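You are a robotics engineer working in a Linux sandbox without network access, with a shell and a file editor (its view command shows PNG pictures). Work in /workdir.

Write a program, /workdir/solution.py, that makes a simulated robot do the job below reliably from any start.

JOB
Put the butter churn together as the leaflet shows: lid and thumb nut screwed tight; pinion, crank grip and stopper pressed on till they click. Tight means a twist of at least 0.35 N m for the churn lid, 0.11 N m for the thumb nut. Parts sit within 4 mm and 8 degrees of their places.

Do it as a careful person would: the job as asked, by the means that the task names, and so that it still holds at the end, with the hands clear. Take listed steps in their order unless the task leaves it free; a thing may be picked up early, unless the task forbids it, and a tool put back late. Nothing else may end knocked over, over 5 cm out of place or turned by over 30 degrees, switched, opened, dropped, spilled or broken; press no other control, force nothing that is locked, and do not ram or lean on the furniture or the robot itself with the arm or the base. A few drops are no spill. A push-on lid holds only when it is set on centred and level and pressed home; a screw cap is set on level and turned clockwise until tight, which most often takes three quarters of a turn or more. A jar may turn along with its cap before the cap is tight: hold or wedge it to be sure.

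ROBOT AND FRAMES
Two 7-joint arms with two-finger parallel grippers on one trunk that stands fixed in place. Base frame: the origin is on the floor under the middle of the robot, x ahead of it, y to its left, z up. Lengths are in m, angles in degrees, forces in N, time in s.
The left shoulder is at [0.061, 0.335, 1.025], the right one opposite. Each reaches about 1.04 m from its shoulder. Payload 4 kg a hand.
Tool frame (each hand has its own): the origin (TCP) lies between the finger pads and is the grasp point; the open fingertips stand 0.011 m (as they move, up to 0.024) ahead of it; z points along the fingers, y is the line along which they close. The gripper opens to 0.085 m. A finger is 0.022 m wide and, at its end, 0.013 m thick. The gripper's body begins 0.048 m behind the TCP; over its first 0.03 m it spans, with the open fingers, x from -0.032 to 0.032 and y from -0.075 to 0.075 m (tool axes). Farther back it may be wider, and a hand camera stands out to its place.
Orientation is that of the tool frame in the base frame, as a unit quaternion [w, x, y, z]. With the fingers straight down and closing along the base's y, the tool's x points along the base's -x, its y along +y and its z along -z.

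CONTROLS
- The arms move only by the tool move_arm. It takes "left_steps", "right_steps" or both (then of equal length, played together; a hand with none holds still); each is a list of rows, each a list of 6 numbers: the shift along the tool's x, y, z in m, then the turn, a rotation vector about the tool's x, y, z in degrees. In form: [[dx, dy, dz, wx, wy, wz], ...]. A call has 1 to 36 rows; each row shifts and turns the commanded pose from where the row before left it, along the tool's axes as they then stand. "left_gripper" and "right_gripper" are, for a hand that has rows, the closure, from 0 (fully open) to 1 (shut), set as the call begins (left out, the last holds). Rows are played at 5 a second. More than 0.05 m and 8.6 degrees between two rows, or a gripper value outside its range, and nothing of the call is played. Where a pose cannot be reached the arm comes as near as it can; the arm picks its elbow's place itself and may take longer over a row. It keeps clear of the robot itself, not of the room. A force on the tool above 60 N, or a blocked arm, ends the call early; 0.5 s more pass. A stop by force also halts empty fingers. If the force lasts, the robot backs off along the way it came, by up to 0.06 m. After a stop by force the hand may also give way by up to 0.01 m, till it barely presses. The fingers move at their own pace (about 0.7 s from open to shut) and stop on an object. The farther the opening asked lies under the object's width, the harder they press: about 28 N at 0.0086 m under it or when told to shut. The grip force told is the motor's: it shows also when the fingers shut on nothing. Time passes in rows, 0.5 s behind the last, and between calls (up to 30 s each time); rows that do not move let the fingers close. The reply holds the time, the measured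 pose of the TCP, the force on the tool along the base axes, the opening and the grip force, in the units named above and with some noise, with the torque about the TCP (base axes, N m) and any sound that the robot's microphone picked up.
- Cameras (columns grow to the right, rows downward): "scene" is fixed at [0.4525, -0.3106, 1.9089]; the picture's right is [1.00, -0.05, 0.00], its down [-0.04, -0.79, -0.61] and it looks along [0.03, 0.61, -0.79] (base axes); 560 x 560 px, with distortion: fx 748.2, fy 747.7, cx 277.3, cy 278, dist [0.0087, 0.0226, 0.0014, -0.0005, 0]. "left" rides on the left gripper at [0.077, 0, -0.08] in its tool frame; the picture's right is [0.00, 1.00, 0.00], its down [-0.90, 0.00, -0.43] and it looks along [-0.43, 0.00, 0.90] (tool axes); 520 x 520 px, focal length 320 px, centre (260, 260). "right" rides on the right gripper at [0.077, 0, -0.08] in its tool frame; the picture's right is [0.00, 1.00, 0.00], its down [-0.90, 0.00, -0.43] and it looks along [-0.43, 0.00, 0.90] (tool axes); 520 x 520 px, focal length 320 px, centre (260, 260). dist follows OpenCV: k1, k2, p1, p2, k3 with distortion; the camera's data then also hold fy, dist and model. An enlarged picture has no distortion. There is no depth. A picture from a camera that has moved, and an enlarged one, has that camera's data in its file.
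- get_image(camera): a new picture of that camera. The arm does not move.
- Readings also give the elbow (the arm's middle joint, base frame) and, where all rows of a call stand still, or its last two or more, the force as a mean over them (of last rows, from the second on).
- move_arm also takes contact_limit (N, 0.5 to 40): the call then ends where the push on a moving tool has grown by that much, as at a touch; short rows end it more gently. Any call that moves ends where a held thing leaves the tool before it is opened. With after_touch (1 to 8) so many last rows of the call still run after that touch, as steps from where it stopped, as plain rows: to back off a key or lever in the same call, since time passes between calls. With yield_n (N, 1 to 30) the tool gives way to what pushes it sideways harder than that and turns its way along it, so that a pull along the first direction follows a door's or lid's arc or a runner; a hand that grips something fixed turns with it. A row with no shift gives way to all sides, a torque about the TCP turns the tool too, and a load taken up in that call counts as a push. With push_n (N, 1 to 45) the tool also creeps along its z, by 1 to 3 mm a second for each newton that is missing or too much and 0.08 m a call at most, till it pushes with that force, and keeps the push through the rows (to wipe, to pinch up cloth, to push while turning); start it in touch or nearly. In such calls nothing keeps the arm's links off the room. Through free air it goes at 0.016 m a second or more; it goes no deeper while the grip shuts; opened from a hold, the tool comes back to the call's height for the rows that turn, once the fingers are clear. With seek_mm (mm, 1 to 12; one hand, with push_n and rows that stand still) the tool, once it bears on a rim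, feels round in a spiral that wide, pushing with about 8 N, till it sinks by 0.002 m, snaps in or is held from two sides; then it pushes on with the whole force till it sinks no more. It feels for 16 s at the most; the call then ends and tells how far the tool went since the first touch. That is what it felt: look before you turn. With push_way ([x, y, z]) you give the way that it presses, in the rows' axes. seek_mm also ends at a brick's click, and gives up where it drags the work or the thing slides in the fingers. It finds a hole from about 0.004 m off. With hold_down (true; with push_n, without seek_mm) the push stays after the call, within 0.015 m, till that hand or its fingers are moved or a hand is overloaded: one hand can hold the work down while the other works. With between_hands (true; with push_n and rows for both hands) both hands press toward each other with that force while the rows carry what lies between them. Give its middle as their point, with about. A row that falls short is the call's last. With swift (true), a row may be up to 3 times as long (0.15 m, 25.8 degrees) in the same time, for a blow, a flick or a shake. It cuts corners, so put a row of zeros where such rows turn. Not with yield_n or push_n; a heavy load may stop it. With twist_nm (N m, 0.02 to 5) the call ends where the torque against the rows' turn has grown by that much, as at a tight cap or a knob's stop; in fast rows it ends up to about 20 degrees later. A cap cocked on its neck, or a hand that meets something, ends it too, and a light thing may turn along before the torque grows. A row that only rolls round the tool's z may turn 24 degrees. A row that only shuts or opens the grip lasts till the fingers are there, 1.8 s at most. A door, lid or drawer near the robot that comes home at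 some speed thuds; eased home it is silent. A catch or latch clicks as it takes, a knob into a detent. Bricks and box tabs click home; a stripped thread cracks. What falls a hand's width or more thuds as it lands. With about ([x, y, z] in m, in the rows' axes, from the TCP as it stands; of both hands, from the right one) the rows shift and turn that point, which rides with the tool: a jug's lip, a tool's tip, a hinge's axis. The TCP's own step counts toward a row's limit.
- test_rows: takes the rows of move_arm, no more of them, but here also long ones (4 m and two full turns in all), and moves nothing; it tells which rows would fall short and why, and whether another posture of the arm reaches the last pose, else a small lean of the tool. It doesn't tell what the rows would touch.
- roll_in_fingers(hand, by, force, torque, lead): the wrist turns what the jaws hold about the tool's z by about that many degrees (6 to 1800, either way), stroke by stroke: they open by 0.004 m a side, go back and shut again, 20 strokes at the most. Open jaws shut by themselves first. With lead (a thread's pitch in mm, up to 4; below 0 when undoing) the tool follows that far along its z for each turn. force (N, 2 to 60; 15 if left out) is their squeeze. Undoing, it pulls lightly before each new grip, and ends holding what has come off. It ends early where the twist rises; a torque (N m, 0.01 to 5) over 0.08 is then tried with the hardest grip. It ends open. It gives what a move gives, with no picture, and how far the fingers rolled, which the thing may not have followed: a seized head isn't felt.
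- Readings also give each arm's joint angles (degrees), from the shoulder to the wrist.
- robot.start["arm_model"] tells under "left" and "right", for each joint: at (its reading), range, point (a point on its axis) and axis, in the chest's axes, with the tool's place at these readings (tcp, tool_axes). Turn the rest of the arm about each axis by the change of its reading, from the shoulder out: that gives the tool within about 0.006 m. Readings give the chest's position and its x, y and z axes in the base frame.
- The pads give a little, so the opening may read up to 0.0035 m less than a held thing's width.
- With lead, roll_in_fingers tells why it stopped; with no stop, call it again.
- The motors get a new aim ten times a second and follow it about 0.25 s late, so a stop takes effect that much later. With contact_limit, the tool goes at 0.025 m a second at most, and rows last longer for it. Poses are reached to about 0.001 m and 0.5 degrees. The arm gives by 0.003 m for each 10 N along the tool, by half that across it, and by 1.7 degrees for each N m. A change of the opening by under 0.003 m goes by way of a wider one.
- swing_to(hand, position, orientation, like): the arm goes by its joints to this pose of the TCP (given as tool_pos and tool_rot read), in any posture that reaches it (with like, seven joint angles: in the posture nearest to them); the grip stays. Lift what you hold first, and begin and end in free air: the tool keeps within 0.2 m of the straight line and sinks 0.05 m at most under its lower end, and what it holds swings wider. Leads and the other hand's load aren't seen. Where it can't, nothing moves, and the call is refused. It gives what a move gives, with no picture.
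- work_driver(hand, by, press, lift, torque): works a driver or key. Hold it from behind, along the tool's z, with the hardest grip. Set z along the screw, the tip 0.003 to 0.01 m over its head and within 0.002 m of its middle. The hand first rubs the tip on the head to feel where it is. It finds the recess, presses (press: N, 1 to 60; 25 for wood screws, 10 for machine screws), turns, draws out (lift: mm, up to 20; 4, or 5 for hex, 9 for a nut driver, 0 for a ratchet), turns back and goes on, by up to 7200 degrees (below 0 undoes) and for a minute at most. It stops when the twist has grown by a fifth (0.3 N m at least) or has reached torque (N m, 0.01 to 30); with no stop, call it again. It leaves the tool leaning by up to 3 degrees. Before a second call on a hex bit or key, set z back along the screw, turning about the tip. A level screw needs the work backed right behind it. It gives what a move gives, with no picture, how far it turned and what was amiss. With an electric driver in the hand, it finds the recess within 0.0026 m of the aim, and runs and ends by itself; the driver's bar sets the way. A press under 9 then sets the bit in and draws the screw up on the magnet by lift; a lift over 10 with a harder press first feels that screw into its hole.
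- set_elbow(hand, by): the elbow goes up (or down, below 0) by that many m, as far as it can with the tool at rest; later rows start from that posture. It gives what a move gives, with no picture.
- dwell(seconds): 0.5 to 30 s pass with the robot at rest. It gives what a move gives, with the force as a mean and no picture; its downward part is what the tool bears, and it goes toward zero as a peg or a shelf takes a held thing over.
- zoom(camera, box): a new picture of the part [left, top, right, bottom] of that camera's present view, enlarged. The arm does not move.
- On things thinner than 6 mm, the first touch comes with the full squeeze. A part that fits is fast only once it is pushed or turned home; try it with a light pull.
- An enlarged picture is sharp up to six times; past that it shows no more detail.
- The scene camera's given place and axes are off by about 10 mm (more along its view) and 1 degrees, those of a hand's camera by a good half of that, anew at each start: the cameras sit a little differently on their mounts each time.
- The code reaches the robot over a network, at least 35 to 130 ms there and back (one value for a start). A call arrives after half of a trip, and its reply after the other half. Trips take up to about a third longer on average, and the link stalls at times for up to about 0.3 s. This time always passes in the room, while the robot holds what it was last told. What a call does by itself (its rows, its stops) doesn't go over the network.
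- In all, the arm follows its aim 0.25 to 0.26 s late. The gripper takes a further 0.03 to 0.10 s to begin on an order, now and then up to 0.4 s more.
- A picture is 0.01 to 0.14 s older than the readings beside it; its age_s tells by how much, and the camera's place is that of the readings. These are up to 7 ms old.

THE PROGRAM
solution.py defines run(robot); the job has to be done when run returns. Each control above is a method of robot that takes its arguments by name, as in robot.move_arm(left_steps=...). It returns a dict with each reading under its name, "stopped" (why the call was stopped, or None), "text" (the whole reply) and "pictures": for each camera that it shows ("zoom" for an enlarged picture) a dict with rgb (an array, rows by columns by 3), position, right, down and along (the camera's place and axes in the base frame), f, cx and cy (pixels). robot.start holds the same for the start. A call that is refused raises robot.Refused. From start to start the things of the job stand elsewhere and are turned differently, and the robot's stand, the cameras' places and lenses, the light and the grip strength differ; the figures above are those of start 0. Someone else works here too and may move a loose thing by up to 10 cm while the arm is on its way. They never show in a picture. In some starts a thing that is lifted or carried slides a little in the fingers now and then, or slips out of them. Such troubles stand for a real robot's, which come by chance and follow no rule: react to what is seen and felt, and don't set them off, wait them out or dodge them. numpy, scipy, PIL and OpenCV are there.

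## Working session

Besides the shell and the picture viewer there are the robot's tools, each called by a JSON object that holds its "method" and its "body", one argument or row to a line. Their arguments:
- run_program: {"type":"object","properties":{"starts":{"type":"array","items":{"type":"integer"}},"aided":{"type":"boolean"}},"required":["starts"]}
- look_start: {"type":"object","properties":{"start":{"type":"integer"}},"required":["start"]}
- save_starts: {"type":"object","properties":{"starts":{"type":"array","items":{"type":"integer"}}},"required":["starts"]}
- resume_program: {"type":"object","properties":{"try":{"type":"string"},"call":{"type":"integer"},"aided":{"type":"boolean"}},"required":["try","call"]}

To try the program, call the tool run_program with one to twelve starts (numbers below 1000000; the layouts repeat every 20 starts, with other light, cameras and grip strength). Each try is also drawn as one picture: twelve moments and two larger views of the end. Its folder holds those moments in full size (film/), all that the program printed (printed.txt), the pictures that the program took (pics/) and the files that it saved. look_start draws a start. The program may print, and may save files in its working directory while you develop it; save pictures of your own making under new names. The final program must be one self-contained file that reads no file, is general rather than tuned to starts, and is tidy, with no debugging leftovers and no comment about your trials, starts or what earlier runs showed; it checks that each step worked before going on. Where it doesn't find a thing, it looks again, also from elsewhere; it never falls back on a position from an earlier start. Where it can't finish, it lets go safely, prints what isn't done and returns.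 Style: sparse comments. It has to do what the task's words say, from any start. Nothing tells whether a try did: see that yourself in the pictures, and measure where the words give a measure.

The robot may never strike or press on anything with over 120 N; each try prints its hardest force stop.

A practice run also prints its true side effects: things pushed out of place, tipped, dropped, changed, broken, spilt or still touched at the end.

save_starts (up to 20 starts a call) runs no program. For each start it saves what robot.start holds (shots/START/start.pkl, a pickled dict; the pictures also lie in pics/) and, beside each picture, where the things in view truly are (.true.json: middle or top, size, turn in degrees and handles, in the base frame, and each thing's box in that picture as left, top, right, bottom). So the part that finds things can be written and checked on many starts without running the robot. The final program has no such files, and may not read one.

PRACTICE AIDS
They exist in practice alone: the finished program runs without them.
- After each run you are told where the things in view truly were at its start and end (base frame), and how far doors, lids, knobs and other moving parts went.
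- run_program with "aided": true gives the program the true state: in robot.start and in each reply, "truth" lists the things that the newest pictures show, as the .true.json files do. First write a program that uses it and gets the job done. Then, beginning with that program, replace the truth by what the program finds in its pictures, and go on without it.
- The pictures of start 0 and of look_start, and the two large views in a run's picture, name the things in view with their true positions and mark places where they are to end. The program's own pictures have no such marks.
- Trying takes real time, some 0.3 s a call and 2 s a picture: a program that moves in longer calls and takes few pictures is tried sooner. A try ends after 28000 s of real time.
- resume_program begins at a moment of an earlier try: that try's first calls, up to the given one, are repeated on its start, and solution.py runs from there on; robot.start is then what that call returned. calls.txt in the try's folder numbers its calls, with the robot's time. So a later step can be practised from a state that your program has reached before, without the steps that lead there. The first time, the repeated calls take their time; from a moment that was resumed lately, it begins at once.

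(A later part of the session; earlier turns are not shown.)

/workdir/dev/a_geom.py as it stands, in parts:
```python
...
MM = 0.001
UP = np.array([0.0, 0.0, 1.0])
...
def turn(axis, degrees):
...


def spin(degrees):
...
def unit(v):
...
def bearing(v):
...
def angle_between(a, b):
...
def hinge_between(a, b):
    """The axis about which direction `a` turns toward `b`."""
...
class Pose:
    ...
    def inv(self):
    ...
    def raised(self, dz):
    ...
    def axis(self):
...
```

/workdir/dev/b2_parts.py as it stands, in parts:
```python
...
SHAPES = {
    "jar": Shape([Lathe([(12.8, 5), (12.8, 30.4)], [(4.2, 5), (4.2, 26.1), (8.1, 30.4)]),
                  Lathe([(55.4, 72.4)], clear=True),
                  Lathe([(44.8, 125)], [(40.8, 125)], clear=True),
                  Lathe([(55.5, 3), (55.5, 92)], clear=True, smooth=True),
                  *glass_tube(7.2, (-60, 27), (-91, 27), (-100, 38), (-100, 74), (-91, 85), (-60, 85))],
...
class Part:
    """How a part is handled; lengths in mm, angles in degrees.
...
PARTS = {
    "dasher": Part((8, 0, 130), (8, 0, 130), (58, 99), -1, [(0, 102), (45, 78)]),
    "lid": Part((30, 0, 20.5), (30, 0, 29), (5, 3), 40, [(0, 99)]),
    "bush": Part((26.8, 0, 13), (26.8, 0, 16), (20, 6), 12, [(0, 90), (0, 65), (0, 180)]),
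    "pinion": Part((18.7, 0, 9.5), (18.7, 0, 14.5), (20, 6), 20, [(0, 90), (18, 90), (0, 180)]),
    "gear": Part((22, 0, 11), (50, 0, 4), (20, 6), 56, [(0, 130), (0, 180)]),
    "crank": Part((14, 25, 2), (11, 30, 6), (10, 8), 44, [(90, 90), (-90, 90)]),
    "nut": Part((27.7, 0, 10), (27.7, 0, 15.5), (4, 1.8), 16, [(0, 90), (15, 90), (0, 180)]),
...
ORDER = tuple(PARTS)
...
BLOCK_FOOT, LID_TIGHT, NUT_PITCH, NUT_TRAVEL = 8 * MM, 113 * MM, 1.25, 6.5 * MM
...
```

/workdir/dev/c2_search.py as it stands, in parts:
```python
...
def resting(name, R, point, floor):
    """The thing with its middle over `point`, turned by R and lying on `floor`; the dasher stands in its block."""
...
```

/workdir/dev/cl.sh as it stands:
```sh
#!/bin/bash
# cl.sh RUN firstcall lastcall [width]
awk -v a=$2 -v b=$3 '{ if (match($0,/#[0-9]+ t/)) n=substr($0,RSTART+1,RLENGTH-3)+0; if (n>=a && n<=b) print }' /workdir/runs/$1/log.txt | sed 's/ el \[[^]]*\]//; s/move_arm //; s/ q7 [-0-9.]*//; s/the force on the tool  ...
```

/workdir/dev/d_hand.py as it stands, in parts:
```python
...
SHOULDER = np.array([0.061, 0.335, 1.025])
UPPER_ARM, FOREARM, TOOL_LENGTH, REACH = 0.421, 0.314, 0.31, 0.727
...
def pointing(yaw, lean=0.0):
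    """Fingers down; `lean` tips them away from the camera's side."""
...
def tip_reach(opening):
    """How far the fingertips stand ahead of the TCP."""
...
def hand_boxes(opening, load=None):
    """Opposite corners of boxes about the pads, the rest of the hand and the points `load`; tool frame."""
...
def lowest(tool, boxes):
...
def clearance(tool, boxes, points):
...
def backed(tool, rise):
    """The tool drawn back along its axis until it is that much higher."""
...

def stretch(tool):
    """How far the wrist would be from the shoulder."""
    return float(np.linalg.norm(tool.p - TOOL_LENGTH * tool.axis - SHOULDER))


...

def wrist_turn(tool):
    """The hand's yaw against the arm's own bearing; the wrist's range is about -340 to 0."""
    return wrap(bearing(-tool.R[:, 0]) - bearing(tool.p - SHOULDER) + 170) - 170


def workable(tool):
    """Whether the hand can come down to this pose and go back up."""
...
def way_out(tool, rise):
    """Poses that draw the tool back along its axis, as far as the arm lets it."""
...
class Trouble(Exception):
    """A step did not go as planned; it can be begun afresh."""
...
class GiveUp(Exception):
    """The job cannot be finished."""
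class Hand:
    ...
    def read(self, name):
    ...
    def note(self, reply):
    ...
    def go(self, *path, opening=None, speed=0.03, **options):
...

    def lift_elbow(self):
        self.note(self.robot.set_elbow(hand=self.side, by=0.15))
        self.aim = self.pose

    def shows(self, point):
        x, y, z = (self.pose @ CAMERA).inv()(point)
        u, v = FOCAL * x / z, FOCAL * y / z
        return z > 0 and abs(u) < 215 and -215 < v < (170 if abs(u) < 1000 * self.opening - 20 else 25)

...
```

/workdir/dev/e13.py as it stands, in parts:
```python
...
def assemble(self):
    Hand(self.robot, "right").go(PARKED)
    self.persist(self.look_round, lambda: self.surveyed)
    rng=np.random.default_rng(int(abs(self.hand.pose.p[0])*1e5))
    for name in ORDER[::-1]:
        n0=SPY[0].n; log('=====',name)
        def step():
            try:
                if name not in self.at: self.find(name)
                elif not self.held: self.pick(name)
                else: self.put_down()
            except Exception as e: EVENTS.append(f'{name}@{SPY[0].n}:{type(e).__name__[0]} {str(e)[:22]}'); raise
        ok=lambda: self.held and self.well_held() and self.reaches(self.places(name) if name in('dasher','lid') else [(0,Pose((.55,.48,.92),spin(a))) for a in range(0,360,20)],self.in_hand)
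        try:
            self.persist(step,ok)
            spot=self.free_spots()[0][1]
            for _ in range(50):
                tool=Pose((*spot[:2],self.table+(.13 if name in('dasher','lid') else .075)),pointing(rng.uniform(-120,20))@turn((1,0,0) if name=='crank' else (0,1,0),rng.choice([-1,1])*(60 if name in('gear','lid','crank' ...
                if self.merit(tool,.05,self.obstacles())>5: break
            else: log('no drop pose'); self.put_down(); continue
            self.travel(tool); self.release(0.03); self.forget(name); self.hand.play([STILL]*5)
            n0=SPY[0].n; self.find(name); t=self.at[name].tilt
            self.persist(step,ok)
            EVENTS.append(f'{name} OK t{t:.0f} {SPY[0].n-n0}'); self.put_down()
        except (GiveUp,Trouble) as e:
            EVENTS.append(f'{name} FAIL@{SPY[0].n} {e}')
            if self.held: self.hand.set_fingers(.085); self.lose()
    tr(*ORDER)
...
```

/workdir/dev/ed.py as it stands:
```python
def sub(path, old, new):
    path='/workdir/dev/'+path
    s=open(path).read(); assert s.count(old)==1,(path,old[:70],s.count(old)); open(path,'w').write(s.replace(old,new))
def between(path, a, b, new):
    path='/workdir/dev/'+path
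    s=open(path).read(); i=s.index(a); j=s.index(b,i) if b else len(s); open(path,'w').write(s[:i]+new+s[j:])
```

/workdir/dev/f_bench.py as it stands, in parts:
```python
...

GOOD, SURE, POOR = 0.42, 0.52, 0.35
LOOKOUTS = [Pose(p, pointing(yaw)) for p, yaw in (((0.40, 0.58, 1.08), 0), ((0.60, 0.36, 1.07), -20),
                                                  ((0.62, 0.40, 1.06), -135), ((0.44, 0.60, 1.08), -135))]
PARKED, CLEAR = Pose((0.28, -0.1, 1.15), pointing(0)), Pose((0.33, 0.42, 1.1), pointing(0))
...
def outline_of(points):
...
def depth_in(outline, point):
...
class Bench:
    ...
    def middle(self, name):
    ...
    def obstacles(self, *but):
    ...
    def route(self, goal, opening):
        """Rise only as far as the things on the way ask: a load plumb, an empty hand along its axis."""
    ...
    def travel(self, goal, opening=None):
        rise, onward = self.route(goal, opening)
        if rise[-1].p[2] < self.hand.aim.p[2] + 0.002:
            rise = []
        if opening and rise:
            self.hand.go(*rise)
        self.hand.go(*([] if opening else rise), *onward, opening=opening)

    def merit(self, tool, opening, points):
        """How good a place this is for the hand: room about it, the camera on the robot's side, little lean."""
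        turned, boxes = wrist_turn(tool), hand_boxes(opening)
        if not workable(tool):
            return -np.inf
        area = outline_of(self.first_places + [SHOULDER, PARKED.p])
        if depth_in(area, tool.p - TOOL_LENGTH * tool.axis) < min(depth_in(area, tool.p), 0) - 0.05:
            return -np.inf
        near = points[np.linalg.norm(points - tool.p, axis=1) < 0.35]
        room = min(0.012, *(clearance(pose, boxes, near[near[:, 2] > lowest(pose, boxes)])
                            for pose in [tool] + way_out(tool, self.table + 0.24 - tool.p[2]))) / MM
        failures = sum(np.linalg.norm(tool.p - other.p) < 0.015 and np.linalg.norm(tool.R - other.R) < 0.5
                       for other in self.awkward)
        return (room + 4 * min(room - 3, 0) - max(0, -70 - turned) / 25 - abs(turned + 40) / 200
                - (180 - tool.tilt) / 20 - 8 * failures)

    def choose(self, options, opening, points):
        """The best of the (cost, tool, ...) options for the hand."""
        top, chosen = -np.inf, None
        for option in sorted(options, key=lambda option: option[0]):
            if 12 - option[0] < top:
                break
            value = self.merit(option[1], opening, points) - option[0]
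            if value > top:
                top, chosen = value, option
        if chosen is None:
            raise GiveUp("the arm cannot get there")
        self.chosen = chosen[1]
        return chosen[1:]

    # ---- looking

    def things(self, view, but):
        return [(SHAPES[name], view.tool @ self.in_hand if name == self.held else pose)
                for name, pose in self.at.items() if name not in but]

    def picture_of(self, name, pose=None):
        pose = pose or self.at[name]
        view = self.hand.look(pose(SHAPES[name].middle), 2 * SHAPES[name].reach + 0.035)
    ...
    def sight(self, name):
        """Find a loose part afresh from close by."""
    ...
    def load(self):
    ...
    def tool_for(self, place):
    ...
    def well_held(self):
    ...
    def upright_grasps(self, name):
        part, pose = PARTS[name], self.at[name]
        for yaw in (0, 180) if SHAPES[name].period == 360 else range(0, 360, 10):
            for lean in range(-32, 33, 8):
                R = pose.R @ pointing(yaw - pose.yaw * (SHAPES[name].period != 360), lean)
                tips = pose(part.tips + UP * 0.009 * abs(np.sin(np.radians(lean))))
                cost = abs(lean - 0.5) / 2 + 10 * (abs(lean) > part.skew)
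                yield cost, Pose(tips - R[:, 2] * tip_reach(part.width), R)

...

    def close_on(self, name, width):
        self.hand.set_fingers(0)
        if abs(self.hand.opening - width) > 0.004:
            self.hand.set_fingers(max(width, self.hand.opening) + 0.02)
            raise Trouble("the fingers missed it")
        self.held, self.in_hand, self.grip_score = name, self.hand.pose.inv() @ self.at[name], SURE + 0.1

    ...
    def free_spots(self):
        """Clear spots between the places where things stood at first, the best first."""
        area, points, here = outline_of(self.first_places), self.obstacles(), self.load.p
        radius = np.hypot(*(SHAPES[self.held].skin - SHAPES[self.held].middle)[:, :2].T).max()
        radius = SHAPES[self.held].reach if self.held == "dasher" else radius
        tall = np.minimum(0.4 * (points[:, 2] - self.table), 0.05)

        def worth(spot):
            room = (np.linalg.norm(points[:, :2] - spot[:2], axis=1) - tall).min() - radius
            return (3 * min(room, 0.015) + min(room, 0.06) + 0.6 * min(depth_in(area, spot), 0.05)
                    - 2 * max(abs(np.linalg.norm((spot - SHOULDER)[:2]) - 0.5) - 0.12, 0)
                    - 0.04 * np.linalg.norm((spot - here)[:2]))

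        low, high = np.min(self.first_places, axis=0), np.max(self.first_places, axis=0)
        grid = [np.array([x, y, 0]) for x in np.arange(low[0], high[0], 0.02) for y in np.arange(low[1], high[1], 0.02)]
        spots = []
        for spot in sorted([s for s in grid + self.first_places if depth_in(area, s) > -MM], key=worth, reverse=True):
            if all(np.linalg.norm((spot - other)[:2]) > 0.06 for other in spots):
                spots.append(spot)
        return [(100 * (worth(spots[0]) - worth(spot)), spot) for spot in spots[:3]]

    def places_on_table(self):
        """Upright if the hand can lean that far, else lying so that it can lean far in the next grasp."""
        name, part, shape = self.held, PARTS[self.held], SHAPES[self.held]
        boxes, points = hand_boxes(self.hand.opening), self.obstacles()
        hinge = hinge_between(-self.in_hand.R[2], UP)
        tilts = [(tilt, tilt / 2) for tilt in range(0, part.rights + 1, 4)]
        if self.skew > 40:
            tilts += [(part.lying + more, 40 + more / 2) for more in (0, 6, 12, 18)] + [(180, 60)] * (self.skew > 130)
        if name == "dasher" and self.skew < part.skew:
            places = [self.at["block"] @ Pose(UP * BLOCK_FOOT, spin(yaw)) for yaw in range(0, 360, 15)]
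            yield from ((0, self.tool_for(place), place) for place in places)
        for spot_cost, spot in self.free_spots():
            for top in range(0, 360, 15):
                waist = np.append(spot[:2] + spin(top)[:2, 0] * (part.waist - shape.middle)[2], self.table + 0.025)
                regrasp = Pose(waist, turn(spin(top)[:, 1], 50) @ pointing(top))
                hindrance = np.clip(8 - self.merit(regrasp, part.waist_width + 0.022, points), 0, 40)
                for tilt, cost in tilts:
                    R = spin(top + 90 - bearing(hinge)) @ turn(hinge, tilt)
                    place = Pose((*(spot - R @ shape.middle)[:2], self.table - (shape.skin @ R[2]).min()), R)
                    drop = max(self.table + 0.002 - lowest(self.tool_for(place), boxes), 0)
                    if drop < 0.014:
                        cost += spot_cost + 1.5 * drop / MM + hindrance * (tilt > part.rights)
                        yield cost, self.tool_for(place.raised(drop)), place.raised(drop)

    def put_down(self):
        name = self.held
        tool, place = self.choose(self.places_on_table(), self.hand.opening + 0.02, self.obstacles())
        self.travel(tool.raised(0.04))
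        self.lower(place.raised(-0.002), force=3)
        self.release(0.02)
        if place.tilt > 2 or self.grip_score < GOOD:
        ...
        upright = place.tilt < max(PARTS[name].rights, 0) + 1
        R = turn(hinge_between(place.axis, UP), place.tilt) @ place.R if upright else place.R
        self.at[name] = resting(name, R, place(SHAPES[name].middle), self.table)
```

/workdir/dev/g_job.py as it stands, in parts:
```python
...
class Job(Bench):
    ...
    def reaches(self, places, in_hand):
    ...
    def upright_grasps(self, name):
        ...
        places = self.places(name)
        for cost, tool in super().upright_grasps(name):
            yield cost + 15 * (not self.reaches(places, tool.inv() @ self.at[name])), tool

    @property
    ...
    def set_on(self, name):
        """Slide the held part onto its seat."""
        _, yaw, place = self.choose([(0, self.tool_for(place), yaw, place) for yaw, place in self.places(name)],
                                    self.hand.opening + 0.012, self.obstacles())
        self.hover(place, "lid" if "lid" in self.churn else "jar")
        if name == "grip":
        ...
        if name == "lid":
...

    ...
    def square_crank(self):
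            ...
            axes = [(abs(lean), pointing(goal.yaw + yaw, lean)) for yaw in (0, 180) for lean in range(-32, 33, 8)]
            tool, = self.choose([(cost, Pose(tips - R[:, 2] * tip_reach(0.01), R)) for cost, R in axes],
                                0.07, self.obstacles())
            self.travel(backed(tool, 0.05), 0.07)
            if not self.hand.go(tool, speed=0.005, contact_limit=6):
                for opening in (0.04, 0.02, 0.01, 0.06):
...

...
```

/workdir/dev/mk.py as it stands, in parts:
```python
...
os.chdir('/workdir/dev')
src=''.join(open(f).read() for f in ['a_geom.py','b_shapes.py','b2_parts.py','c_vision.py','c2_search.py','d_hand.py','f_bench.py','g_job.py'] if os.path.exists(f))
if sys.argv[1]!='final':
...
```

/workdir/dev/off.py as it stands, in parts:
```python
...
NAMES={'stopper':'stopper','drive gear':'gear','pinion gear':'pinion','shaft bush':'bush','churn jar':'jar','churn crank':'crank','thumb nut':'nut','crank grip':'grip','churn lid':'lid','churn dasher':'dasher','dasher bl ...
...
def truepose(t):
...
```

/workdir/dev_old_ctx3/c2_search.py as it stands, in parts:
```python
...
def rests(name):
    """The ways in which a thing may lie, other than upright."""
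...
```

```bash
cd /workdir; mkdir -p dev_old_ctx7; cp dev/[a-g]*_*.py dev_old_ctx7/; python3 - <<'E'
exec(open('/workdir/dev/ed.py').read())
between('d_hand.py','def stretch(tool):','def wrist_turn(tool):','''def wrist_of(tool):
    return tool.p - TOOL_LENGTH * tool.axis


def stretch(tool):
    return float(np.linalg.norm(wrist_of(tool) - SHOULDER))


def elbow_of(tool, way=UP):
    """Where the elbow is when it stands out as far as it can toward `way`."""
    span, along = np.clip(stretch(tool), 0.15, UPPER_ARM + FOREARM - MM), unit(wrist_of(tool) - SHOULDER)
    run = (span ** 2 + UPPER_ARM ** 2 - FOREARM ** 2) / (2 * span)
    return SHOULDER + run * along + np.sqrt(UPPER_ARM ** 2 - run ** 2) * unit(way - along * (along @ way))


def reachable(tool, spare=0.0):
    return 0.27 < stretch(tool) < REACH - spare and angle_between(wrist_of(tool) - elbow_of(tool), tool.axis) < 112


''')
between('d_hand.py','    def lift_elbow(self):','    def shows(','''    def lift_elbow(self, sag=0.0):
        if elbow_of(self.pose)[2] - self.read("elbow")[2] > sag:
            self.note(self.robot.set_elbow(hand=self.side, by=0.15))
            self.aim = self.pose

''')
sub('f_bench.py','''        self.hand.go(*([] if opening else rise), *onward, opening=opening)
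''','''        self.hand.go(*([] if opening else rise), *onward, opening=opening)
        self.hand.lift_elbow(0.06)
''')
between('f_bench.py','    def merit(self','    # ---- looking','''    def merit(self, tool, opening, points):
        """How good a place this is for the hand: room about it, the camera on the robot's side, little lean."""
        turned, boxes = wrist_turn(tool), hand_boxes(opening)
        if not workable(tool):
            return -np.inf
        area = outline_of(self.first_places + [SHOULDER, PARKED.p])
        outmost = min(depth_in(area, joint) for joint in (wrist_of(tool), elbow_of(tool, -tool.axis)))
        if outmost < min(depth_in(area, tool.p), 0) - 0.05 and tool.tilt < 170:
            return -np.inf
        near = points[np.linalg.norm(points - tool.p, axis=1) < 0.35]
        room = min(0.012, *(clearance(pose, boxes, near[near[:, 2] > lowest(pose, boxes)])
                            for pose in [tool] + way_out(tool, self.table + 0.24 - tool.p[2]))) / MM
        failures = sum(int(np.linalg.norm(tool.R - other.R) < 0.5) + int(abs(tool.R[:, 1] @ other.R[:, 1]) > 0.95)
                       for other in self.awkward if np.linalg.norm(tool.p - other.p) < 0.02)
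        return (room + 4 * min(room - 3, 0) + 10 * min(room, 0) - max(0, -70 - turned) / 25 - abs(turned + 40) / 200
                - (180 - tool.tilt) / 20 - 7 * failures)

    def choose(self, options, *but):
        """The best of the (cost, tool, opening, ...) options for the hand, which may touch the things `but`."""
        top, chosen, points = -np.inf, None, self.obstacles(*but)
        for cost, *option in sorted(options, key=lambda option: option[0]):
            if 12 - cost < top:
                break
            value = self.merit(*option[:2], points) - cost
            if value > top:
                top, chosen = value, option
        if chosen is None:
            raise GiveUp("the arm cannot get there")
        self.chosen = chosen[0]
        return chosen

''')
between('f_bench.py','                yield cost, Pose(tips - R[:, 2] * tip_reach(part.width), R)','    def close_on(','''                yield cost, Pose(tips - R[:, 2] * tip_reach(part.width), R), part.width + SPARE

    def pinches(self, name, point, width, toward):
        """Ways to close on a point of a fallen part, with the hand leaning `toward` that bearing or away from it."""
        boxes, skin = hand_boxes(width), self.at[name](SHAPES[name].skin)
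        for yaw in (0, 180):
            for lean in range(-48, 72, 4):
                R = turn(spin(toward)[:, 1], lean) @ pointing(toward + yaw)
                tool = Pose(self.at[name](point) + R[:, 2] * (0.008 - tip_reach(width)), R)
                tool = tool.raised(max(self.table + 0.0015 - lowest(tool, boxes[:2]), 0))
                if lowest(tool, boxes[2:]) > self.table + 0.003 and clearance(tool, boxes[4:], skin) > -MM:
                    yield lean, tool, width + SPARE

    def fallen_grasps(self, name):
        """The hand leans far toward the part's top, so as to lean the other way in standing it up.

        A part that lies against something may have to be taken by its ends and moved first."""
        part, shape, pose = PARTS[name], SHAPES[name], self.at[name]
        for top in range(0, 360, 15) if pose.tilt > 170 else [bearing(pose.axis)]:
            for lean, *grasp in self.pinches(name, part.waist, part.waist_width, top):
                yield (72 - lean) / 2, *grasp
        if pose.tilt < 120 and shape.reach < 0.03:
            for lean, *grasp in self.pinches(name, shape.middle, shape.height, bearing(pose.axis) + 90):
                yield 55 + abs(lean) / 4, *grasp

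    def take_hold(self, name):
        hand = self.hand
        for _ in range(3):
            upright = self.at[name].tilt < 30
            grasps = self.upright_grasps if upright else self.fallen_grasps
            grasp, opening = self.choose(grasps(name), name)
            self.travel(backed(grasp, 0.06 * -grasp.axis[2]), opening)
            self.sight(name)
            nearest = min((tool for _, tool, wide in grasps(name) if wide == opening),
                          key=lambda tool: np.linalg.norm(tool.R - grasp.R), default=Pose())
            if ((self.at[name].tilt < 30) == upright and np.linalg.norm(nearest.p - grasp.p) < 0.012
                    and np.linalg.norm(nearest.R - grasp.R) < 0.3):
                break
        else:
            raise Trouble("it does not stay in place")
        hand.go(backed(nearest, 0.04 * -grasp.axis[2]), contact_limit=6)
        if hand.go(nearest, speed=0.005, contact_limit=6):
            raise Trouble("the fingers met something")
        self.close_on(name, opening - SPARE)

''')
sub('f_bench.py','GOOD, SURE, POOR = 0.42, 0.52, 0.35\n','GOOD, SURE, POOR = 0.42, 0.52, 0.35\nSPARE = 0.022\n')
sub('f_bench.py','for spot in spots[:3]]','for spot in spots[:8]]')
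between('f_bench.py','    def places_on_table(self):','        self.travel(tool.raised(0.04))','''    def hindrance(self, spot, top, points):
        """How hard it would be to lean toward the held part's top, once it lies there."""
        part = PARTS[self.held]
        waist = np.append(spot[:2], self.table + 0.025) + spin(top)[:, 0] * (part.waist - SHAPES[self.held].middle)[2]
        regrasps = [(lean, Pose(waist, turn(spin(top)[:, 1], lean) @ pointing(top))) for lean in (50, 38, 24)]
        return min(70, *(58 - lean - self.merit(tool, part.waist_width + SPARE, points) for lean, tool in regrasps))

    def places_on_table(self):
        """Upright if the hand can lean that far, else lying so that it can lean far in the next grasp."""
        name, part, shape = self.held, PARTS[self.held], SHAPES[self.held]
        boxes, opening, points = hand_boxes(self.hand.opening), self.hand.opening + 0.02, self.obstacles()
        hinge = hinge_between(-self.in_hand.R[2], UP)
        tilts = [(tilt, tilt / 2) for tilt in range(0, part.rights + 1, 4)]
        if self.skew > 40:
            tilts += [(part.lying + more, 40 + more / 2) for more in (0, 6, 12, 18)] + [(180, 110)]
        if name == "dasher" and self.skew < part.skew:
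            places = [self.at["block"] @ Pose(UP * BLOCK_FOOT, spin(yaw)) for yaw in range(0, 360, 15)]
            yield from ((0, self.tool_for(place), opening, place) for place in places)
        for spot_cost, spot in self.free_spots():
            for top in range(0, 360, 15):
                hindrance = self.hindrance(spot, top, points) if self.skew > 40 else 0
                for tilt, cost in tilts:
                    R = spin(top + 90 - bearing(hinge)) @ turn(hinge, tilt)
                    place = Pose((*(spot - R @ shape.middle)[:2], self.table - (shape.skin @ R[2]).min()), R)
                    drop = max(self.table + 0.002 - lowest(self.tool_for(place), boxes), 0)
                    if drop < 0.016:
                        cost += spot_cost + 1.5 * drop / MM + hindrance * (part.rights < tilt < 180)
                        yield cost, self.tool_for(place.raised(drop)), opening, place.raised(drop)

    def put_down(self):
        name = self.held
        tool, _, place = self.choose(self.places_on_table())
''')
sub('f_bench.py','''        R = turn(hinge_between(place.axis, UP), place.tilt) @ place.R if upright else place.R
''','''        if not upright:
            self.awkward.append(tool)
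        R = turn(hinge_between(place.axis, UP), place.tilt) @ place.R if upright else place.R
''')
sub('b2_parts.py','"crank": Part((14, 25, 2), (11, 30, 6), (10, 8), 44,','"crank": Part((14, 25, 2), (8, 60, 27), (10, 8), 32,')
sub('g_job.py','''        for cost, tool in super().upright_grasps(name):
            yield cost + 15 * (not self.reaches(places, tool.inv() @ self.at[name])), tool
''','''        for cost, tool, opening in super().upright_grasps(name):
            yield cost + 15 * (not self.reaches(places, tool.inv() @ self.at[name])), tool, opening
''')
sub('g_job.py','''        _, yaw, place = self.choose([(0, self.tool_for(place), yaw, place) for yaw, place in self.places(name)],
                                    self.hand.opening + 0.012, self.obstacles())
''','''        *_, yaw, place = self.choose((0, self.tool_for(place), self.hand.opening + 0.012, yaw, place)
                                     for yaw, place in self.places(name))
''')
sub('g_job.py','''            tool, = self.choose([(cost, Pose(tips - R[:, 2] * tip_reach(0.01), R)) for cost, R in axes],
                                0.07, self.obstacles())
            self.travel(backed(tool, 0.05), 0.07)
''','''            tool, wide = self.choose((cost, Pose(tips - R[:, 2] * tip_reach(0.01), R), 0.07) for cost, R in axes)
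            self.travel(backed(tool, 0.05), wide)
''')
E
cat > dev/t16.py <<'E'
exec(open('/workdir/dev/off.py').read())
# offline check of planners on a true layout
T=json.load(open('/workdir/shots/%s/pics/000_scene.true.json'%sys.argv[1])); T=T if isinstance(T,list) else T['things']
class R: start=dict(left_tool_pos=[.4,.5,1.1],left_tool_rot=[0,0,1,0],left_opening=0.085); Refused=KeyError
j=Job(R); j.at={NAMES[t['name']]:truepose(t) for t in T if t['name'] in NAMES}; j.first_places=[j.middle(n) for n in j.at]
def setpose(t,w):
    x,y,z,q=Rotation.from_matrix(t.R).as_quat(); j.hand.reply=dict(left_tool_pos=t.p,left_tool_rot=[q,x,y,z],left_opening=w); j.hand.aim=t
for n in sys.argv[2:] or ORDER:
    part=PARTS[n]; p0=j.at[n]; out=[]
    for R0 in [np.eye(3)]+part.rests[:1]+[r for r in part.rests if r[2,2]<-.99]:
        for yaw in (0,90,180,270) if R0[2,2]<.99 and R0[2,2]>-.99 else (0,):
            j.at[n]=p0 if R0[2,2]>.99 else resting(n,spin(yaw)@R0,np.array([.42,.47,0]) if n in('dasher','lid') else p0(SHAPES[n].middle),.74); s=f'{j.at[n].tilt:.0f}/{yaw}:'
            t0=time.time(); j.awkward=[]
            for k in range(5):
                up=j.at[n].tilt<30
                try:
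                    g,o=j.choose((j.upright_grasps if up else j.fallen_grasps)(n),n); w=o-SPARE
                    m=j.merit(g,o,j.obstacles(n))
                    setpose(g,w); j.held=n; j.in_hand=g.inv()@j.at[n]; j.grip_score=.7
                    s+=f' {"E"*(not up and abs(w-part.waist_width)>1e-4)}s{j.skew:.0f}'+(f'!{m:.0f}' if m<-12 else '')
                    if j.well_held(): break
                    t,_,pl=j.choose(j.places_on_table()); j.route(t.raised(.04),None); m=j.merit(t,w+.02,j.obstacles())
                    d=(pl(SHAPES[n].skin)[:,2].min()-.74)*1e3
                    s+=f'>t{pl.tilt:.0f}'+(f'd{d:.0f}' if d>1 else '')+(f'!{m:.0f}' if m<-12 else '')
                    if pl.tilt>part.rights+1: j.awkward.append(t)
                    h=hinge_between(pl.axis,UP)
                    Rr=turn(h,pl.tilt)@pl.R if pl.tilt<part.rights+1 else pl.R if pl.tilt>170 else turn(h,pl.tilt-part.lying)@pl.R
                    j.at[n]=resting(n,Rr,pl(SHAPES[n].middle),.74)
                except GiveUp as e: s+=' X'; break
                finally: j.held=None
            else: s+=' LOOP'
            out.append(s+f' ({time.time()-t0:.0f})')
    j.at[n]=p0; print(n,' | '.join(out),flush=True)
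E
ls shots | tr '\n' ' '; (timeout 550 python3 dev/t16.py 1 > /tmp/a1 2>&1 &  timeout 550 python3 dev/t16.py 5 > /tmp/a5 2>&1; wait); cat /tmp/a1 /tmp/a5
```

```text
0 1 10 11 12 13 14 15 16 17 18 19 2 3 4 5 6 7 8 9 dasher 0/0: s0 (0) | 102/0: s122!-225>t102 s50 (1) | 102/90: s122!-178>t102 s66>t102 s50 (2) | 102/180: s90>t102 s66>t102 s50 (2) | 102/270: s50!-116 (0)
lid 0/0: s0 (0) | 99/0: s99>t40 s0 (2) | 99/90: s103>t32 s0 (1) | 99/180: s75>t16 s0 (2) | 99/270: s31>t4 s0 (1)
bush 0/0: s8 (0) | 90/0: s102>t90 s50>t8 s0 (4) | 90/90: s122>t108 s54>t12 s0 (4) | 90/180: s70>t12d4 s0 (1) | 90/270: s38>t0 s0 (1) | 180/0: s128>t102 s50>t8 s0 (3)
pinion 0/0: s0 (0) | 90/0: s82>t90 s50>t8 s0 (2) | 90/90: s74>t20 s0 (2) | 90/180: s78>t20d4 s0 (2) | 90/270: s38>t0 s0 (1) | 180/0: s128>t108 s50>t8 s0 (3)
gear 0/0: s0 (0) | 130/0: s94>t52 s0 (2) | 130/90: s122>t130 s82>t40 s0 (3) | 130/180: s122>t130 s82>t40 s0 (3) | 130/270: s98>t56 s0 (2) | 180/0: s132>t130 s82>t40 s0 (3)
crank 0/0: s0 (0) | 90/0: s58>t0 s0 (1) | 90/90: s78>t16 s0 (1) | 90/180: s58>t24 s0 (1) | 90/270: s46>t12 s0 (1)
nut 0/0: s0 (0) | 90/0: s74>t16d4 s0 (1) | 90/90: s66>t16 s0 (2) | 90/180: s54>t12 s0 (1) | 90/270: s62>t16d6 s0 (1) | 180/0: s132>t102 s50>t8 s0 (3)
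Traceback (most recent call last):
  File "/workdir/dev/t16.py", line 20, in <module>
    s+=f' {"E"*(not up and abs(w-part.waist_width)>1e-4)}s{j.skew:.0f}'+(f'!{m:.0f}' if m<-12 else '')
           ~~~^^~~~~~~~~~~~~~~~~~~~~~~~~~~~~~~~~~~~~~~~~
TypeError: can't multiply sequence by non-int of type 'numpy.bool'
dasher 0/0: s0 (0) | 102/0: s102>t102 s58 (1) | 102/90: s70>t102 s66>t102 s58 (2) | 102/180: s90>t102 s66>t102 s58 (2) | 102/270: s50!-67 (0)
lid 0/0: s0 (0) | 99/0: s67>t16 s0 (1) | 99/90: s87>t28 s0 (1) | 99/180: s75>t20 s0 (1) | 99/270: s31>t0 s0 (0)
bush 0/0: s0 (0) | 90/0: s74>t90 s38>t0 s0 (2) | 90/90: s70>t12d4 s0 (1) | 90/180: s70>t12d4 s0 (2) | 90/270: s38>t0 s0 (1) | 180/0: s128>t96 s42>t4 s0 (5)
pinion 0/0: s0 (0) | 90/0: s102>t90 s46>t8 s0 (4) | 90/90: s78>t20d4 s8 (2) | 90/180: s74>t20 s8 (2) | 90/270: s38>t4 s0 (1) | 180/0: s128>t90d4 s54>t12 s0 (4)
gear 0/0: s0 (0) | 130/0: s126>t136 s78>t44 s0 (3) | 130/90: s118>t56d6 s0 (2) | 130/180: s122>t56d13 s0 (2) | 130/270: s122>t130 s78>t44 s0 (4) | 180/0: s168>t130 s94>t56 s0 (4)
crank 0/0: s0 (0) | 90/0: s70>t8 s0 (1) | 90/90: s62>t4 s0 (1) | 90/180: s58>t20 s0 (2) | 90/270: s54>t16 s0 (2)
nut 0/0: s0 (0) | 90/0: s70>t16 s0 (2) | 90/90: s90>t90 s62>t8 s0 (4) | 90/180: s62>t16d6 s0 (2) | 90/270: s66>t16d15 s0 (2) | 180/0: s128>t102 s62>t8 s0 (3)
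Traceback (most recent call last):
  File "/workdir/dev/t16.py", line 20, in <module>
    s+=f' {"E"*(not up and abs(w-part.waist_width)>1e-4)}s{j.skew:.0f}'+(f'!{m:.0f}' if m<-12 else '')
           ~~~^^~~~~~~~~~~~~~~~~~~~~~~~~~~~~~~~~~~~~~~~~
TypeError: can't multiply sequence by non-int of type 'numpy.bool'
```

```bash
cd /workdir; sed -i 's/"E"\*(not up and abs(w-part.waist_width)>1e-4)/"E"*int(not up and abs(w-part.waist_width)>1e-4)/' dev/t16.py; timeout 550 python3 dev/t16.py 1 grip stopper; sed -i "s/(60 if name in('gear','lid','crank') else 40)/(75 if name=='crank' else 62 if name in('gear','lid') else 40)/; s/self.table+(.13 if name in('dasher','lid') else .075)/self.table+(.13 if name in('dasher','lid') else .095 if name=='crank' else .075)/" dev/e13.py; dev/mk.py e13.py; rm -rf runs/029*/pics
```

```text
grip 0/0: s8 (0) | 84/0: s92>t84 s48>t0 s0 (3) | 84/90: Es84>t84 s44>t4 s0 (4) | 84/180: s48>t0 s0 (1) | 84/270: Es84>t84 s48>t0 s0 (3) | 180/0: s128>t102 s48>t0 s0 (4)
stopper 0/0: s0 (0) | 90/0: Es90>t90 s50>t8 s0 (3) | 90/90: s82>t90 s46>t4 s0 (4) | 90/180: Es90>t96 s46>t4 s0 (3) | 90/270: s98>t90 s50>t8 s0 (3) | 180/0: s172>t180 s136>t108 s50>t8 s0 (6)
```

{"method": "run_program", "body": {
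  "starts": [20,21,23,25],
  "aided": true
}}

```text
start 20: the program ran to its end; ended at 857 s after 459 calls; force stops 0; side effects: none; picture: runs/030_start20/film.png
truly, at the start (base frame, m): churn jar middle [0.559, 0.545, 0.802], turned -41.0 degrees; churn dasher middle [0.431, 0.673, 0.829], turned 10.0 degrees; shaft bush middle [0.323, 0.51, 0.75], turned 50.0 degrees; drive gear middle [0.275, 0.688, 0.752], turned 51.0 degrees; churn crank middle [0.519, 0.332, 0.756], turned -53.0 degrees; churn lid middle [0.679, 0.374, 0.782], turned -22.0 degrees; pinion gear middle [0.406, 0.561, 0.75], turned 73.0 degrees; thumb nut middle [0.602, 0.255, 0.751], turned 55.0 degrees; crank grip middle [0.802, 0.265, 0.762], turned 57.0 degrees; stopper middle [0.377, 0.773, 0.754], turned 35.0 degrees; dasher block middle [0.431, 0.673, 0.754], turned 10.0 degrees; churn leaflet middle [0.736, 0.722, 0.873], turned -66.0 degrees
truly, at the end (base frame, m): churn jar middle [0.559, 0.545, 0.802], turned -41.0 degrees; churn dasher middle [0.432, 0.672, 0.829], turned 105.0 degrees; shaft bush middle [0.374, 0.557, 0.75], turned -71.0 degrees; drive gear middle [0.274, 0.69, 0.752], turned -35.0 degrees; churn crank middle [0.58, 0.386, 0.756], turned -147.0 degrees; churn lid middle [0.675, 0.338, 0.782], turned 137.0 degrees; pinion gear middle [0.474, 0.397, 0.75], turned 166.0 degrees; thumb nut middle [0.614, 0.257, 0.751], turned -14.0 degrees; crank grip middle [0.603, 0.288, 0.752], turned 68.0 degrees; stopper middle [0.414, 0.478, 0.754], turned 34.0 degrees; dasher block middle [0.432, 0.672, 0.754], turned 10.0 degrees
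The churn is put together.
stopper@75:T it is not where it was; stopper OK t179 57; grip OK t84 27; nut OK t90 25; crank FAIL@216 out of reach; gear OK t0 28; pinion OK t90 38; bush OK t65 31; lid OK t0 12; dasher OK t103 59

start 21: the program ran to its end; ended at 1504 s after 779 calls; force stops 0; side effects: none; picture: runs/030_start21/film.png
truly, at the start (base frame, m): churn jar middle [0.516, 0.508, 0.802], turned -27.0 degrees; churn dasher middle [0.478, 0.706, 0.829], turned 63.0 degrees; shaft bush middle [0.437, 0.431, 0.75], turned 46.0 degrees; drive gear middle [0.308, 0.642, 0.752], turned 51.0 degrees; churn crank middle [0.533, 0.284, 0.756], turned -44.0 degrees; churn lid middle [0.701, 0.391, 0.782], turned -45.0 degrees; pinion gear middle [0.339, 0.543, 0.75], turned 77.0 degrees; thumb nut middle [0.651, 0.267, 0.751], turned 40.0 degrees; crank grip middle [0.79, 0.261, 0.762], turned 10.0 degrees; stopper middle [0.451, 0.785, 0.754], turned 11.0 degrees; dasher block middle [0.478, 0.706, 0.754], turned 63.0 degrees
truly, at the end (base frame, m): churn jar middle [0.516, 0.508, 0.802], turned -27.0 degrees; churn dasher middle [0.438, 0.729, 0.77], turned -166.0 degrees; shaft bush middle [0.648, 0.323, 0.75], turned -66.0 degrees; drive gear middle [0.308, 0.642, 0.752], turned -22.0 degrees; churn crank middle [0.507, 0.342, 0.756], turned -44.0 degrees; churn lid middle [0.67, 0.402, 0.782], turned -9.0 degrees; pinion gear middle [0.389, 0.562, 0.75], turned 19.0 degrees; thumb nut middle [0.652, 0.267, 0.751], turned -132.0 degrees; crank grip middle [0.388, 0.622, 0.762], turned -139.0 degrees; stopper middle [0.588, 0.342, 0.754], turned 41.0 degrees
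The churn is put together.
stopper OK t90 35; grip OK t84 45; nut OK t90 35; gear OK t130 52; bush@317:T it is not where it was; lid OK t0 13; dasher@417:T it is not where it was; dasher@459:T it is not where it was; dasher@500:T it is nowhere to be se; dasher@541:T it is nowhere to be se; dasher@582:T it is nowhere to be se; dasher@621:T it is nowhere to be se; dasher@664:T it is nowhere to be se; dasher@701:T it is nowhere to be se; dasher@740:T it is nowhere to be se; dasher@778:T it is nowhere to be se; dasher FAIL@778 it is nowhere to be seen

start 23: the program ran to its end; ended at 1365 s after 767 calls; force stops 0; side effects: none; picture: runs/030_start23/film.png
truly, at the start (base frame, m): churn jar middle [0.5, 0.498, 0.802], turned -43.0 degrees; churn dasher middle [0.504, 0.675, 0.829], turned 28.0 degrees; shaft bush middle [0.323, 0.487, 0.75], turned 31.0 degrees; drive gear middle [0.276, 0.625, 0.752], turned 40.0 degrees; churn crank middle [0.583, 0.3, 0.756], turned -61.0 degrees; churn lid middle [0.716, 0.381, 0.782], turned -35.0 degrees; pinion gear middle [0.402, 0.657, 0.75], turned 23.0 degrees; thumb nut middle [0.517, 0.287, 0.751], turned 30.0 degrees; crank grip middle [0.617, 0.214, 0.762], turned 52.0 degrees; stopper middle [0.472, 0.752, 0.754], turned 75.0 degrees; dasher block middle [0.504, 0.675, 0.754], turned 28.0 degrees; churn leaflet middle [0.806, 0.634, 0.873], turned -41.0 degrees
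truly, at the end (base frame, m): churn jar middle [0.5, 0.498, 0.802], turned -43.0 degrees; churn dasher middle [0.506, 0.674, 0.829], turned -90.0 degrees; shaft bush middle [0.616, 0.215, 0.75], turned -127.0 degrees; drive gear middle [0.295, 0.636, 0.752], turned -12.0 degrees; churn crank middle [0.515, 0.289, 0.756], turned -46.0 degrees; churn lid middle [0.677, 0.414, 0.782], turned -32.0 degrees; pinion gear middle [0.557, 0.335, 0.75], turned 46.0 degrees; thumb nut middle [0.538, 0.304, 0.753], turned -128.0 degrees; crank grip middle [0.636, 0.315, 0.762], turned -6.0 degrees; stopper middle [0.355, 0.576, 0.754], turned 13.0 degrees
The churn is put together.
stopper OK t90 38; grip OK t84 21; nut@169:T it is not where it was; nut@197:T it is not where it was; nut@235:T it is not where it was; nut@281:T it is not where it was; nut@321:T it is not where it was; nut@363:T it is nowhere to be se; nut@401:T it is nowhere to be se; nut@444:T it is not where it was; nut@446:T stopped in row 4 (left; nut@447:T stopped in row 3 (left; nut FAIL@447 stopped in row 3 (left hand): the arm was blocked; the commanded pose is now the measured one; crank@449:T out of reach; crank@450:T out of reach; crank@451:T out of reach; crank@452:T out of reach; gear OK t0 19; pinion@534:T it does not stay in pl; pinion@543:T it does not stay in pl; pinion@552:T it does not stay in pl; pinion@561:T it does not stay in pl; pinion@569:T it does not stay in pl; pinion@577:T it does not stay in pl; pinion OK t90 103; bush OK t65 48; lid OK t0 11; dasher OK t78 47

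start 25: the program ran to its end; ended at 1492 s after 911 calls; force stops 0; side effects: none; picture: runs/030_start25/film.png
truly, at the start (base frame, m): churn jar middle [0.577, 0.522, 0.802], turned -26.0 degrees; churn dasher middle [0.409, 0.611, 0.829], turned 72.0 degrees; shaft bush middle [0.459, 0.426, 0.75], turned 28.0 degrees; drive gear middle [0.305, 0.648, 0.752], turned 33.0 degrees; churn crank middle [0.539, 0.301, 0.756], turned -50.0 degrees; churn lid middle [0.683, 0.368, 0.782], turned -27.0 degrees; pinion gear middle [0.349, 0.521, 0.75], turned 49.0 degrees; thumb nut middle [0.61, 0.241, 0.751], turned 29.0 degrees; crank grip middle [0.82, 0.335, 0.762], turned 49.0 degrees; stopper middle [0.328, 0.719, 0.754], turned 75.0 degrees; dasher block middle [0.409, 0.611, 0.754], turned 72.0 degrees; churn leaflet middle [0.697, 0.76, 0.873], turned -47.0 degrees
truly, at the end (base frame, m): churn jar middle [0.579, 0.525, 0.802], turned -30.0 degrees; churn dasher middle [0.354, 0.662, 0.771], turned -113.0 degrees; shaft bush middle [0.465, 0.42, 0.75], turned 9.0 degrees; drive gear middle [0.329, 0.72, 0.752], turned 162.0 degrees; churn crank middle [0.609, 0.24, 0.756], turned -50.0 degrees; churn lid middle [0.683, 0.368, 0.782], turned -37.0 degrees; pinion gear middle [0.445, 0.501, 0.75], turned -148.0 degrees; thumb nut middle [0.622, 0.293, 0.753], turned -29.0 degrees; crank grip middle [0.586, 0.34, 0.762], turned 53.0 degrees; stopper middle [0.543, 0.38, 0.754], turned 89.0 degrees; dasher block middle [0.415, 0.634, 0.754], turned 74.0 degrees
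The churn is put together.
stopper@105:T it is not where it was; stopper OK t90 41; grip OK t84 21; nut@195:T it is not where it was; nut@241:T it is not where it was; nut@310:T it is not where it was; nut@353:T it is nowhere to be se; nut@399:T it is nowhere to be se; nut@446:T it is nowhere to be se; nut@488:T it is nowhere to be se; nut@539:T it is nowhere to be se; nut@593:T it is nowhere to be se; nut@639:T it is nowhere to be se; nut FAIL@639 it is nowhere to be seen; crank@643:T the fingers met someth; gear OK t0 12; pinion OK t90 28; bush@766:T it is not where it was; bush OK t65 62; lid OK t0 11; dasher@839:T it is not where it was; dasher OK t102 50
```

```bash
cd /workdir; dev/cl.sh 030_start23 150 240 200 | grep "scan\|AT\|TRUTH\|!" | head -24; echo; dev/cl.sh 030_start25 175 245 200 | grep "scan\|AT\|TRUTH\|!" | head -20; cat dev/ov.py
```

```text
  scan nut:0.38@530,306,t91#153
  scan nut:0.38@531,304,t90#158
  scan nut:0.54@527,309,t90#161
  AT nut (518.5,301.6,753.7 yaw -139.7 tilt 90.3) mid [0.5269 0.3087 0.7536]
  TRUTH thumb nut [0.531, 0.307, 0.753] -20.0 tilt 63 [0.733, 0.773]
 TRUTH thumb nut [0.531, 0.307, 0.753] -20.0 tilt 63 [0.733, 0.773]
! pick Trouble('it is not where it was')
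  scan nut:0.33@529,305,t90#173
  scan nut:0.34@530,306,t90#180
  scan nut:0.34@531,304,t90#186
  scan nut:0.57@532,310,t90#189
  AT nut (540.5,317.2,754.1 yaw -49.4 tilt 90.2) mid [0.532  0.3102 0.754 ]
  TRUTH thumb nut [0.531, 0.307, 0.753] -20.0 tilt 63 [0.733, 0.773]
 TRUTH thumb nut [0.531, 0.307, 0.753] -20.0 tilt 63 [0.733, 0.773]
! pick Trouble('it is not where it was')
  scan nut:0.30@529,305,t90#201
  scan
  scan nut:0.28@531,304,t90#215
  scan nut:0.49@532,310,t90#219
  scan nut:0.27@531,306,t90#224
  AT nut (540.7,317.1,754.0 yaw -49.5 tilt 90.3) mid [0.5322 0.3101 0.7539]
  TRUTH thumb nut [0.531, 0.307, 0.753] -20.0 tilt 63 [0.733, 0.773]
 TRUTH thumb nut [0.531, 0.307, 0.753] -20.0 tilt 63 [0.733, 0.773]
! pick Trouble('it is not where it was')

  scan nut:0.74@458,476,t180#182
  AT nut (458.4,475.8,763.8 yaw -176.9 tilt 179.9) mid [0.4584 0.4758 0.7528]
  TRUTH thumb nut [0.459, 0.475, 0.751] 63.0 tilt 180 [0.74, 0.762]
 AT nut (458.7,475.1,763.8 yaw -177.0 tilt 179.9) mid [0.4587 0.4751 0.7528]
 TRUTH thumb nut [0.459, 0.475, 0.751] 63.0 tilt 180 [0.74, 0.762]
 TRUTH thumb nut [0.622, 0.293, 0.753] -29.0 tilt 63 [0.733, 0.773]
! pick Trouble('it is not where it was')
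  scan nut:0.32@620,292,t89#198
  scan nut:0.36@620,294,t90#202
  scan nut:0.39@201,452,t90#206 nut:0.35@622,293,t90#207
  scan nut:0.25@330,364,t90#217 nut:0.26@621,292,t90#219
  scan nut:0.33@619,291,t90#238
  AT nut (200.4,440.7,754.5 yaw -89.1 tilt 90.0) mid [0.2005 0.4517 0.7545]
  TRUTH thumb nut [0.622, 0.293, 0.753] -29.0 tilt 63 [0.733, 0.773]
 TRUTH thumb nut [0.622, 0.293, 0.753] -29.0 tilt 63 [0.733, 0.773]
! pick Trouble('it is not where it was')
  scan nut:0.26@173,266,t89#252
#!/usr/bin/env python3
# ov.py run [first last | n,n,n] -> v/a.png overlays of last fits per picture
import sys,pickle,cv2,glob,numpy as np
run=glob.glob('/workdir/runs/'+sys.argv[1]+'*')[0]; S=pickle.load(open(run+'/snap.pkl','rb'))
files=sorted(glob.glob(run+'/pics/*_zoom.png'),key=lambda f:int(f.split('/')[-1].split('_')[0]))
ns=[int(l.split()[0]) for l in open(run+'/calls.txt') if l.split()[-1]=='zoom']
F=dict(zip(ns[::-1],files[::-1])); ns=sorted(F)
if len(sys.argv)>3: ns=[n for n in ns if int(sys.argv[2])<=n<=int(sys.argv[3])]
elif len(sys.argv)>2: ns=[int(x) for x in sys.argv[2].split(',')]
ims=[]
for n in ns:
    im=cv2.imread(F[n]); last={}
    for s in S:
        if s['n']==n and (s['name'] not in last or s['score']>last[s['name']]['score']-0.05): last[s['name']]=s
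    for s in last.values():
        for U in s['U']:
            for u in U: cv2.circle(im,(int(round(float(u[0]))),int(round(float(u[1])))),1,(0,255,0),-1)
    cv2.putText(im,f'{n} '+' '.join(f"{k} {s['score']:.2f}" for k,s in last.items()),(5,22),0,0.7,(0,255,255),2)
    ims.append(im)
c=min(len(ims),3 if len(ims)<=6 else 4); sz=520 if len(ims)<=3 else 440 if len(ims)<=6 else 360
ims=[cv2.resize(i,(sz,sz),interpolation=cv2.INTER_AREA) for i in ims]
while len(ims)%c: ims.append(ims[0]*0)
cv2.imwrite('/workdir/v/a.png',np.vstack([np.hstack(ims[i:i+c]) for i in range(0,len(ims),c)]))
```

```bash
cd /workdir; dev/cl.sh 030_start23 515 545 200 | cut -c1-150 | head -44; dev/ov.py 030_start23 527 534
```

```text
 #528 t849.2 {19, gripper: 0.521} (417.0,714.7,825.7 yaw -46.7 tilt 8.0) F [0.5, -0.2, -0.5] Tz 0.03 w 0.0407
 AT pinion (435.4,709.7,750.3 yaw 44.7 tilt 90.1) mid [0.4285 0.7025 0.7503]
 TRUTH pinion gear [0.429, 0.702, 0.749] -46.0 tilt 88 [0.736, 0.763]
 #530 t855.5 {23, gripper: 0.521} (394.0,667.5,815.4 yaw -133.9 tilt 35.9) F [0.2, 0.0, -0.2] Tz 0.01 w 0.0407
 AT pinion (422.7,709.0,749.8 yaw 46.4 tilt 89.9) mid [0.43   0.7022 0.7498]
 TRUTH pinion gear [0.429, 0.702, 0.749] -46.0 tilt 88 [0.736, 0.763]
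 #532 t857.7 {3} (392.8,665.3,819.5 yaw -133.9 tilt 35.9) F [0.0, 0.2, -1.0] Tz 0.02 w 0.0407
 #533 t863.5 {26, gripper: 0.521} (426.6,705.7,827.0 yaw -43.7 tilt 8.0) F [-0.4, -0.2, 0.7] Tz -0.02 w 0.0407
 AT pinion (435.4,709.4,750.3 yaw -115.0 tilt 90.0) mid [0.4285 0.7022 0.7503]
 TRUTH pinion gear [0.429, 0.702, 0.749] -46.0 tilt 88 [0.736, 0.763]
! pick Trouble('it does not stay in place')
> pick pinion
 #535 t866.0 {4} (423.1,709.2,856.3 yaw -43.5 tilt 8.0) F [-0.1, 0.5, -0.4] Tz 0.01 w 0.0407
 #536 t871.6 {25, gripper: 0.521} (394.0,667.7,814.8 yaw -133.7 tilt 36.1) F [-0.2, 0.4, -0.2] Tz -0.01 w 0.0407
 AT pinion (423.0,709.0,749.9 yaw 46.6 tilt 90.0) mid [0.4303 0.7021 0.7499]
 TRUTH pinion gear [0.429, 0.702, 0.749] -46.0 tilt 88 [0.736, 0.763]
 #538 t873.8 {3} (391.8,664.4,819.8 yaw -133.8 tilt 36.0) F [0.6, 0.1, -0.6] Tz 0.02 w 0.0407
 #539 t879.6 {26, gripper: 0.521} (425.8,705.9,826.9 yaw -43.4 tilt 7.7) F [-0.7, -0.2, 0.3] Tz 0.01 w 0.0407
 AT pinion (435.5,709.3,750.2 yaw -89.1 tilt 90.0) mid [0.4286 0.7021 0.7502]
 TRUTH pinion gear [0.429, 0.702, 0.749] -46.0 tilt 88 [0.736, 0.763]
 #541 t882.1 {4} (422.6,709.4,856.9 yaw -43.4 tilt 8.0) F [-0.1, 0.4, 0.2] Tz 0.02 w 0.0407
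 #542 t887.7 {25, gripper: 0.521} (394.4,666.8,814.9 yaw -133.9 tilt 36.1) F [0.0, 0.7, 0.5] Tz 0.02 w 0.0407
 AT pinion (422.6,709.0,750.0 yaw 47.1 tilt 90.1) mid [0.4299 0.7022 0.75  ]
 TRUTH pinion gear [0.429, 0.702, 0.749] -46.0 tilt 88 [0.736, 0.763]
! pick Trouble('it does not stay in place')
> pick pinion
 #544 t890.0 {3} (392.3,664.2,819.1 yaw -133.9 tilt 36.1) F [-0.9, 0.0, -0.2] Tz -0.02 w 0.0407
 #545 t896.0 {26, gripper: 0.521} (424.6,705.2,826.3 yaw -43.5 tilt 8.2) F [-0.4, 0.0, 0.0] Tz -0.02 w 0.0407
 AT pinion (435.6,709.2,750.4 yaw -106.1 tilt 90.0) mid [0.4286 0.702  0.7504]
 TRUTH pinion gear [0.429, 0.702, 0.749] -46.0 tilt 88 [0.736, 0.763]
```

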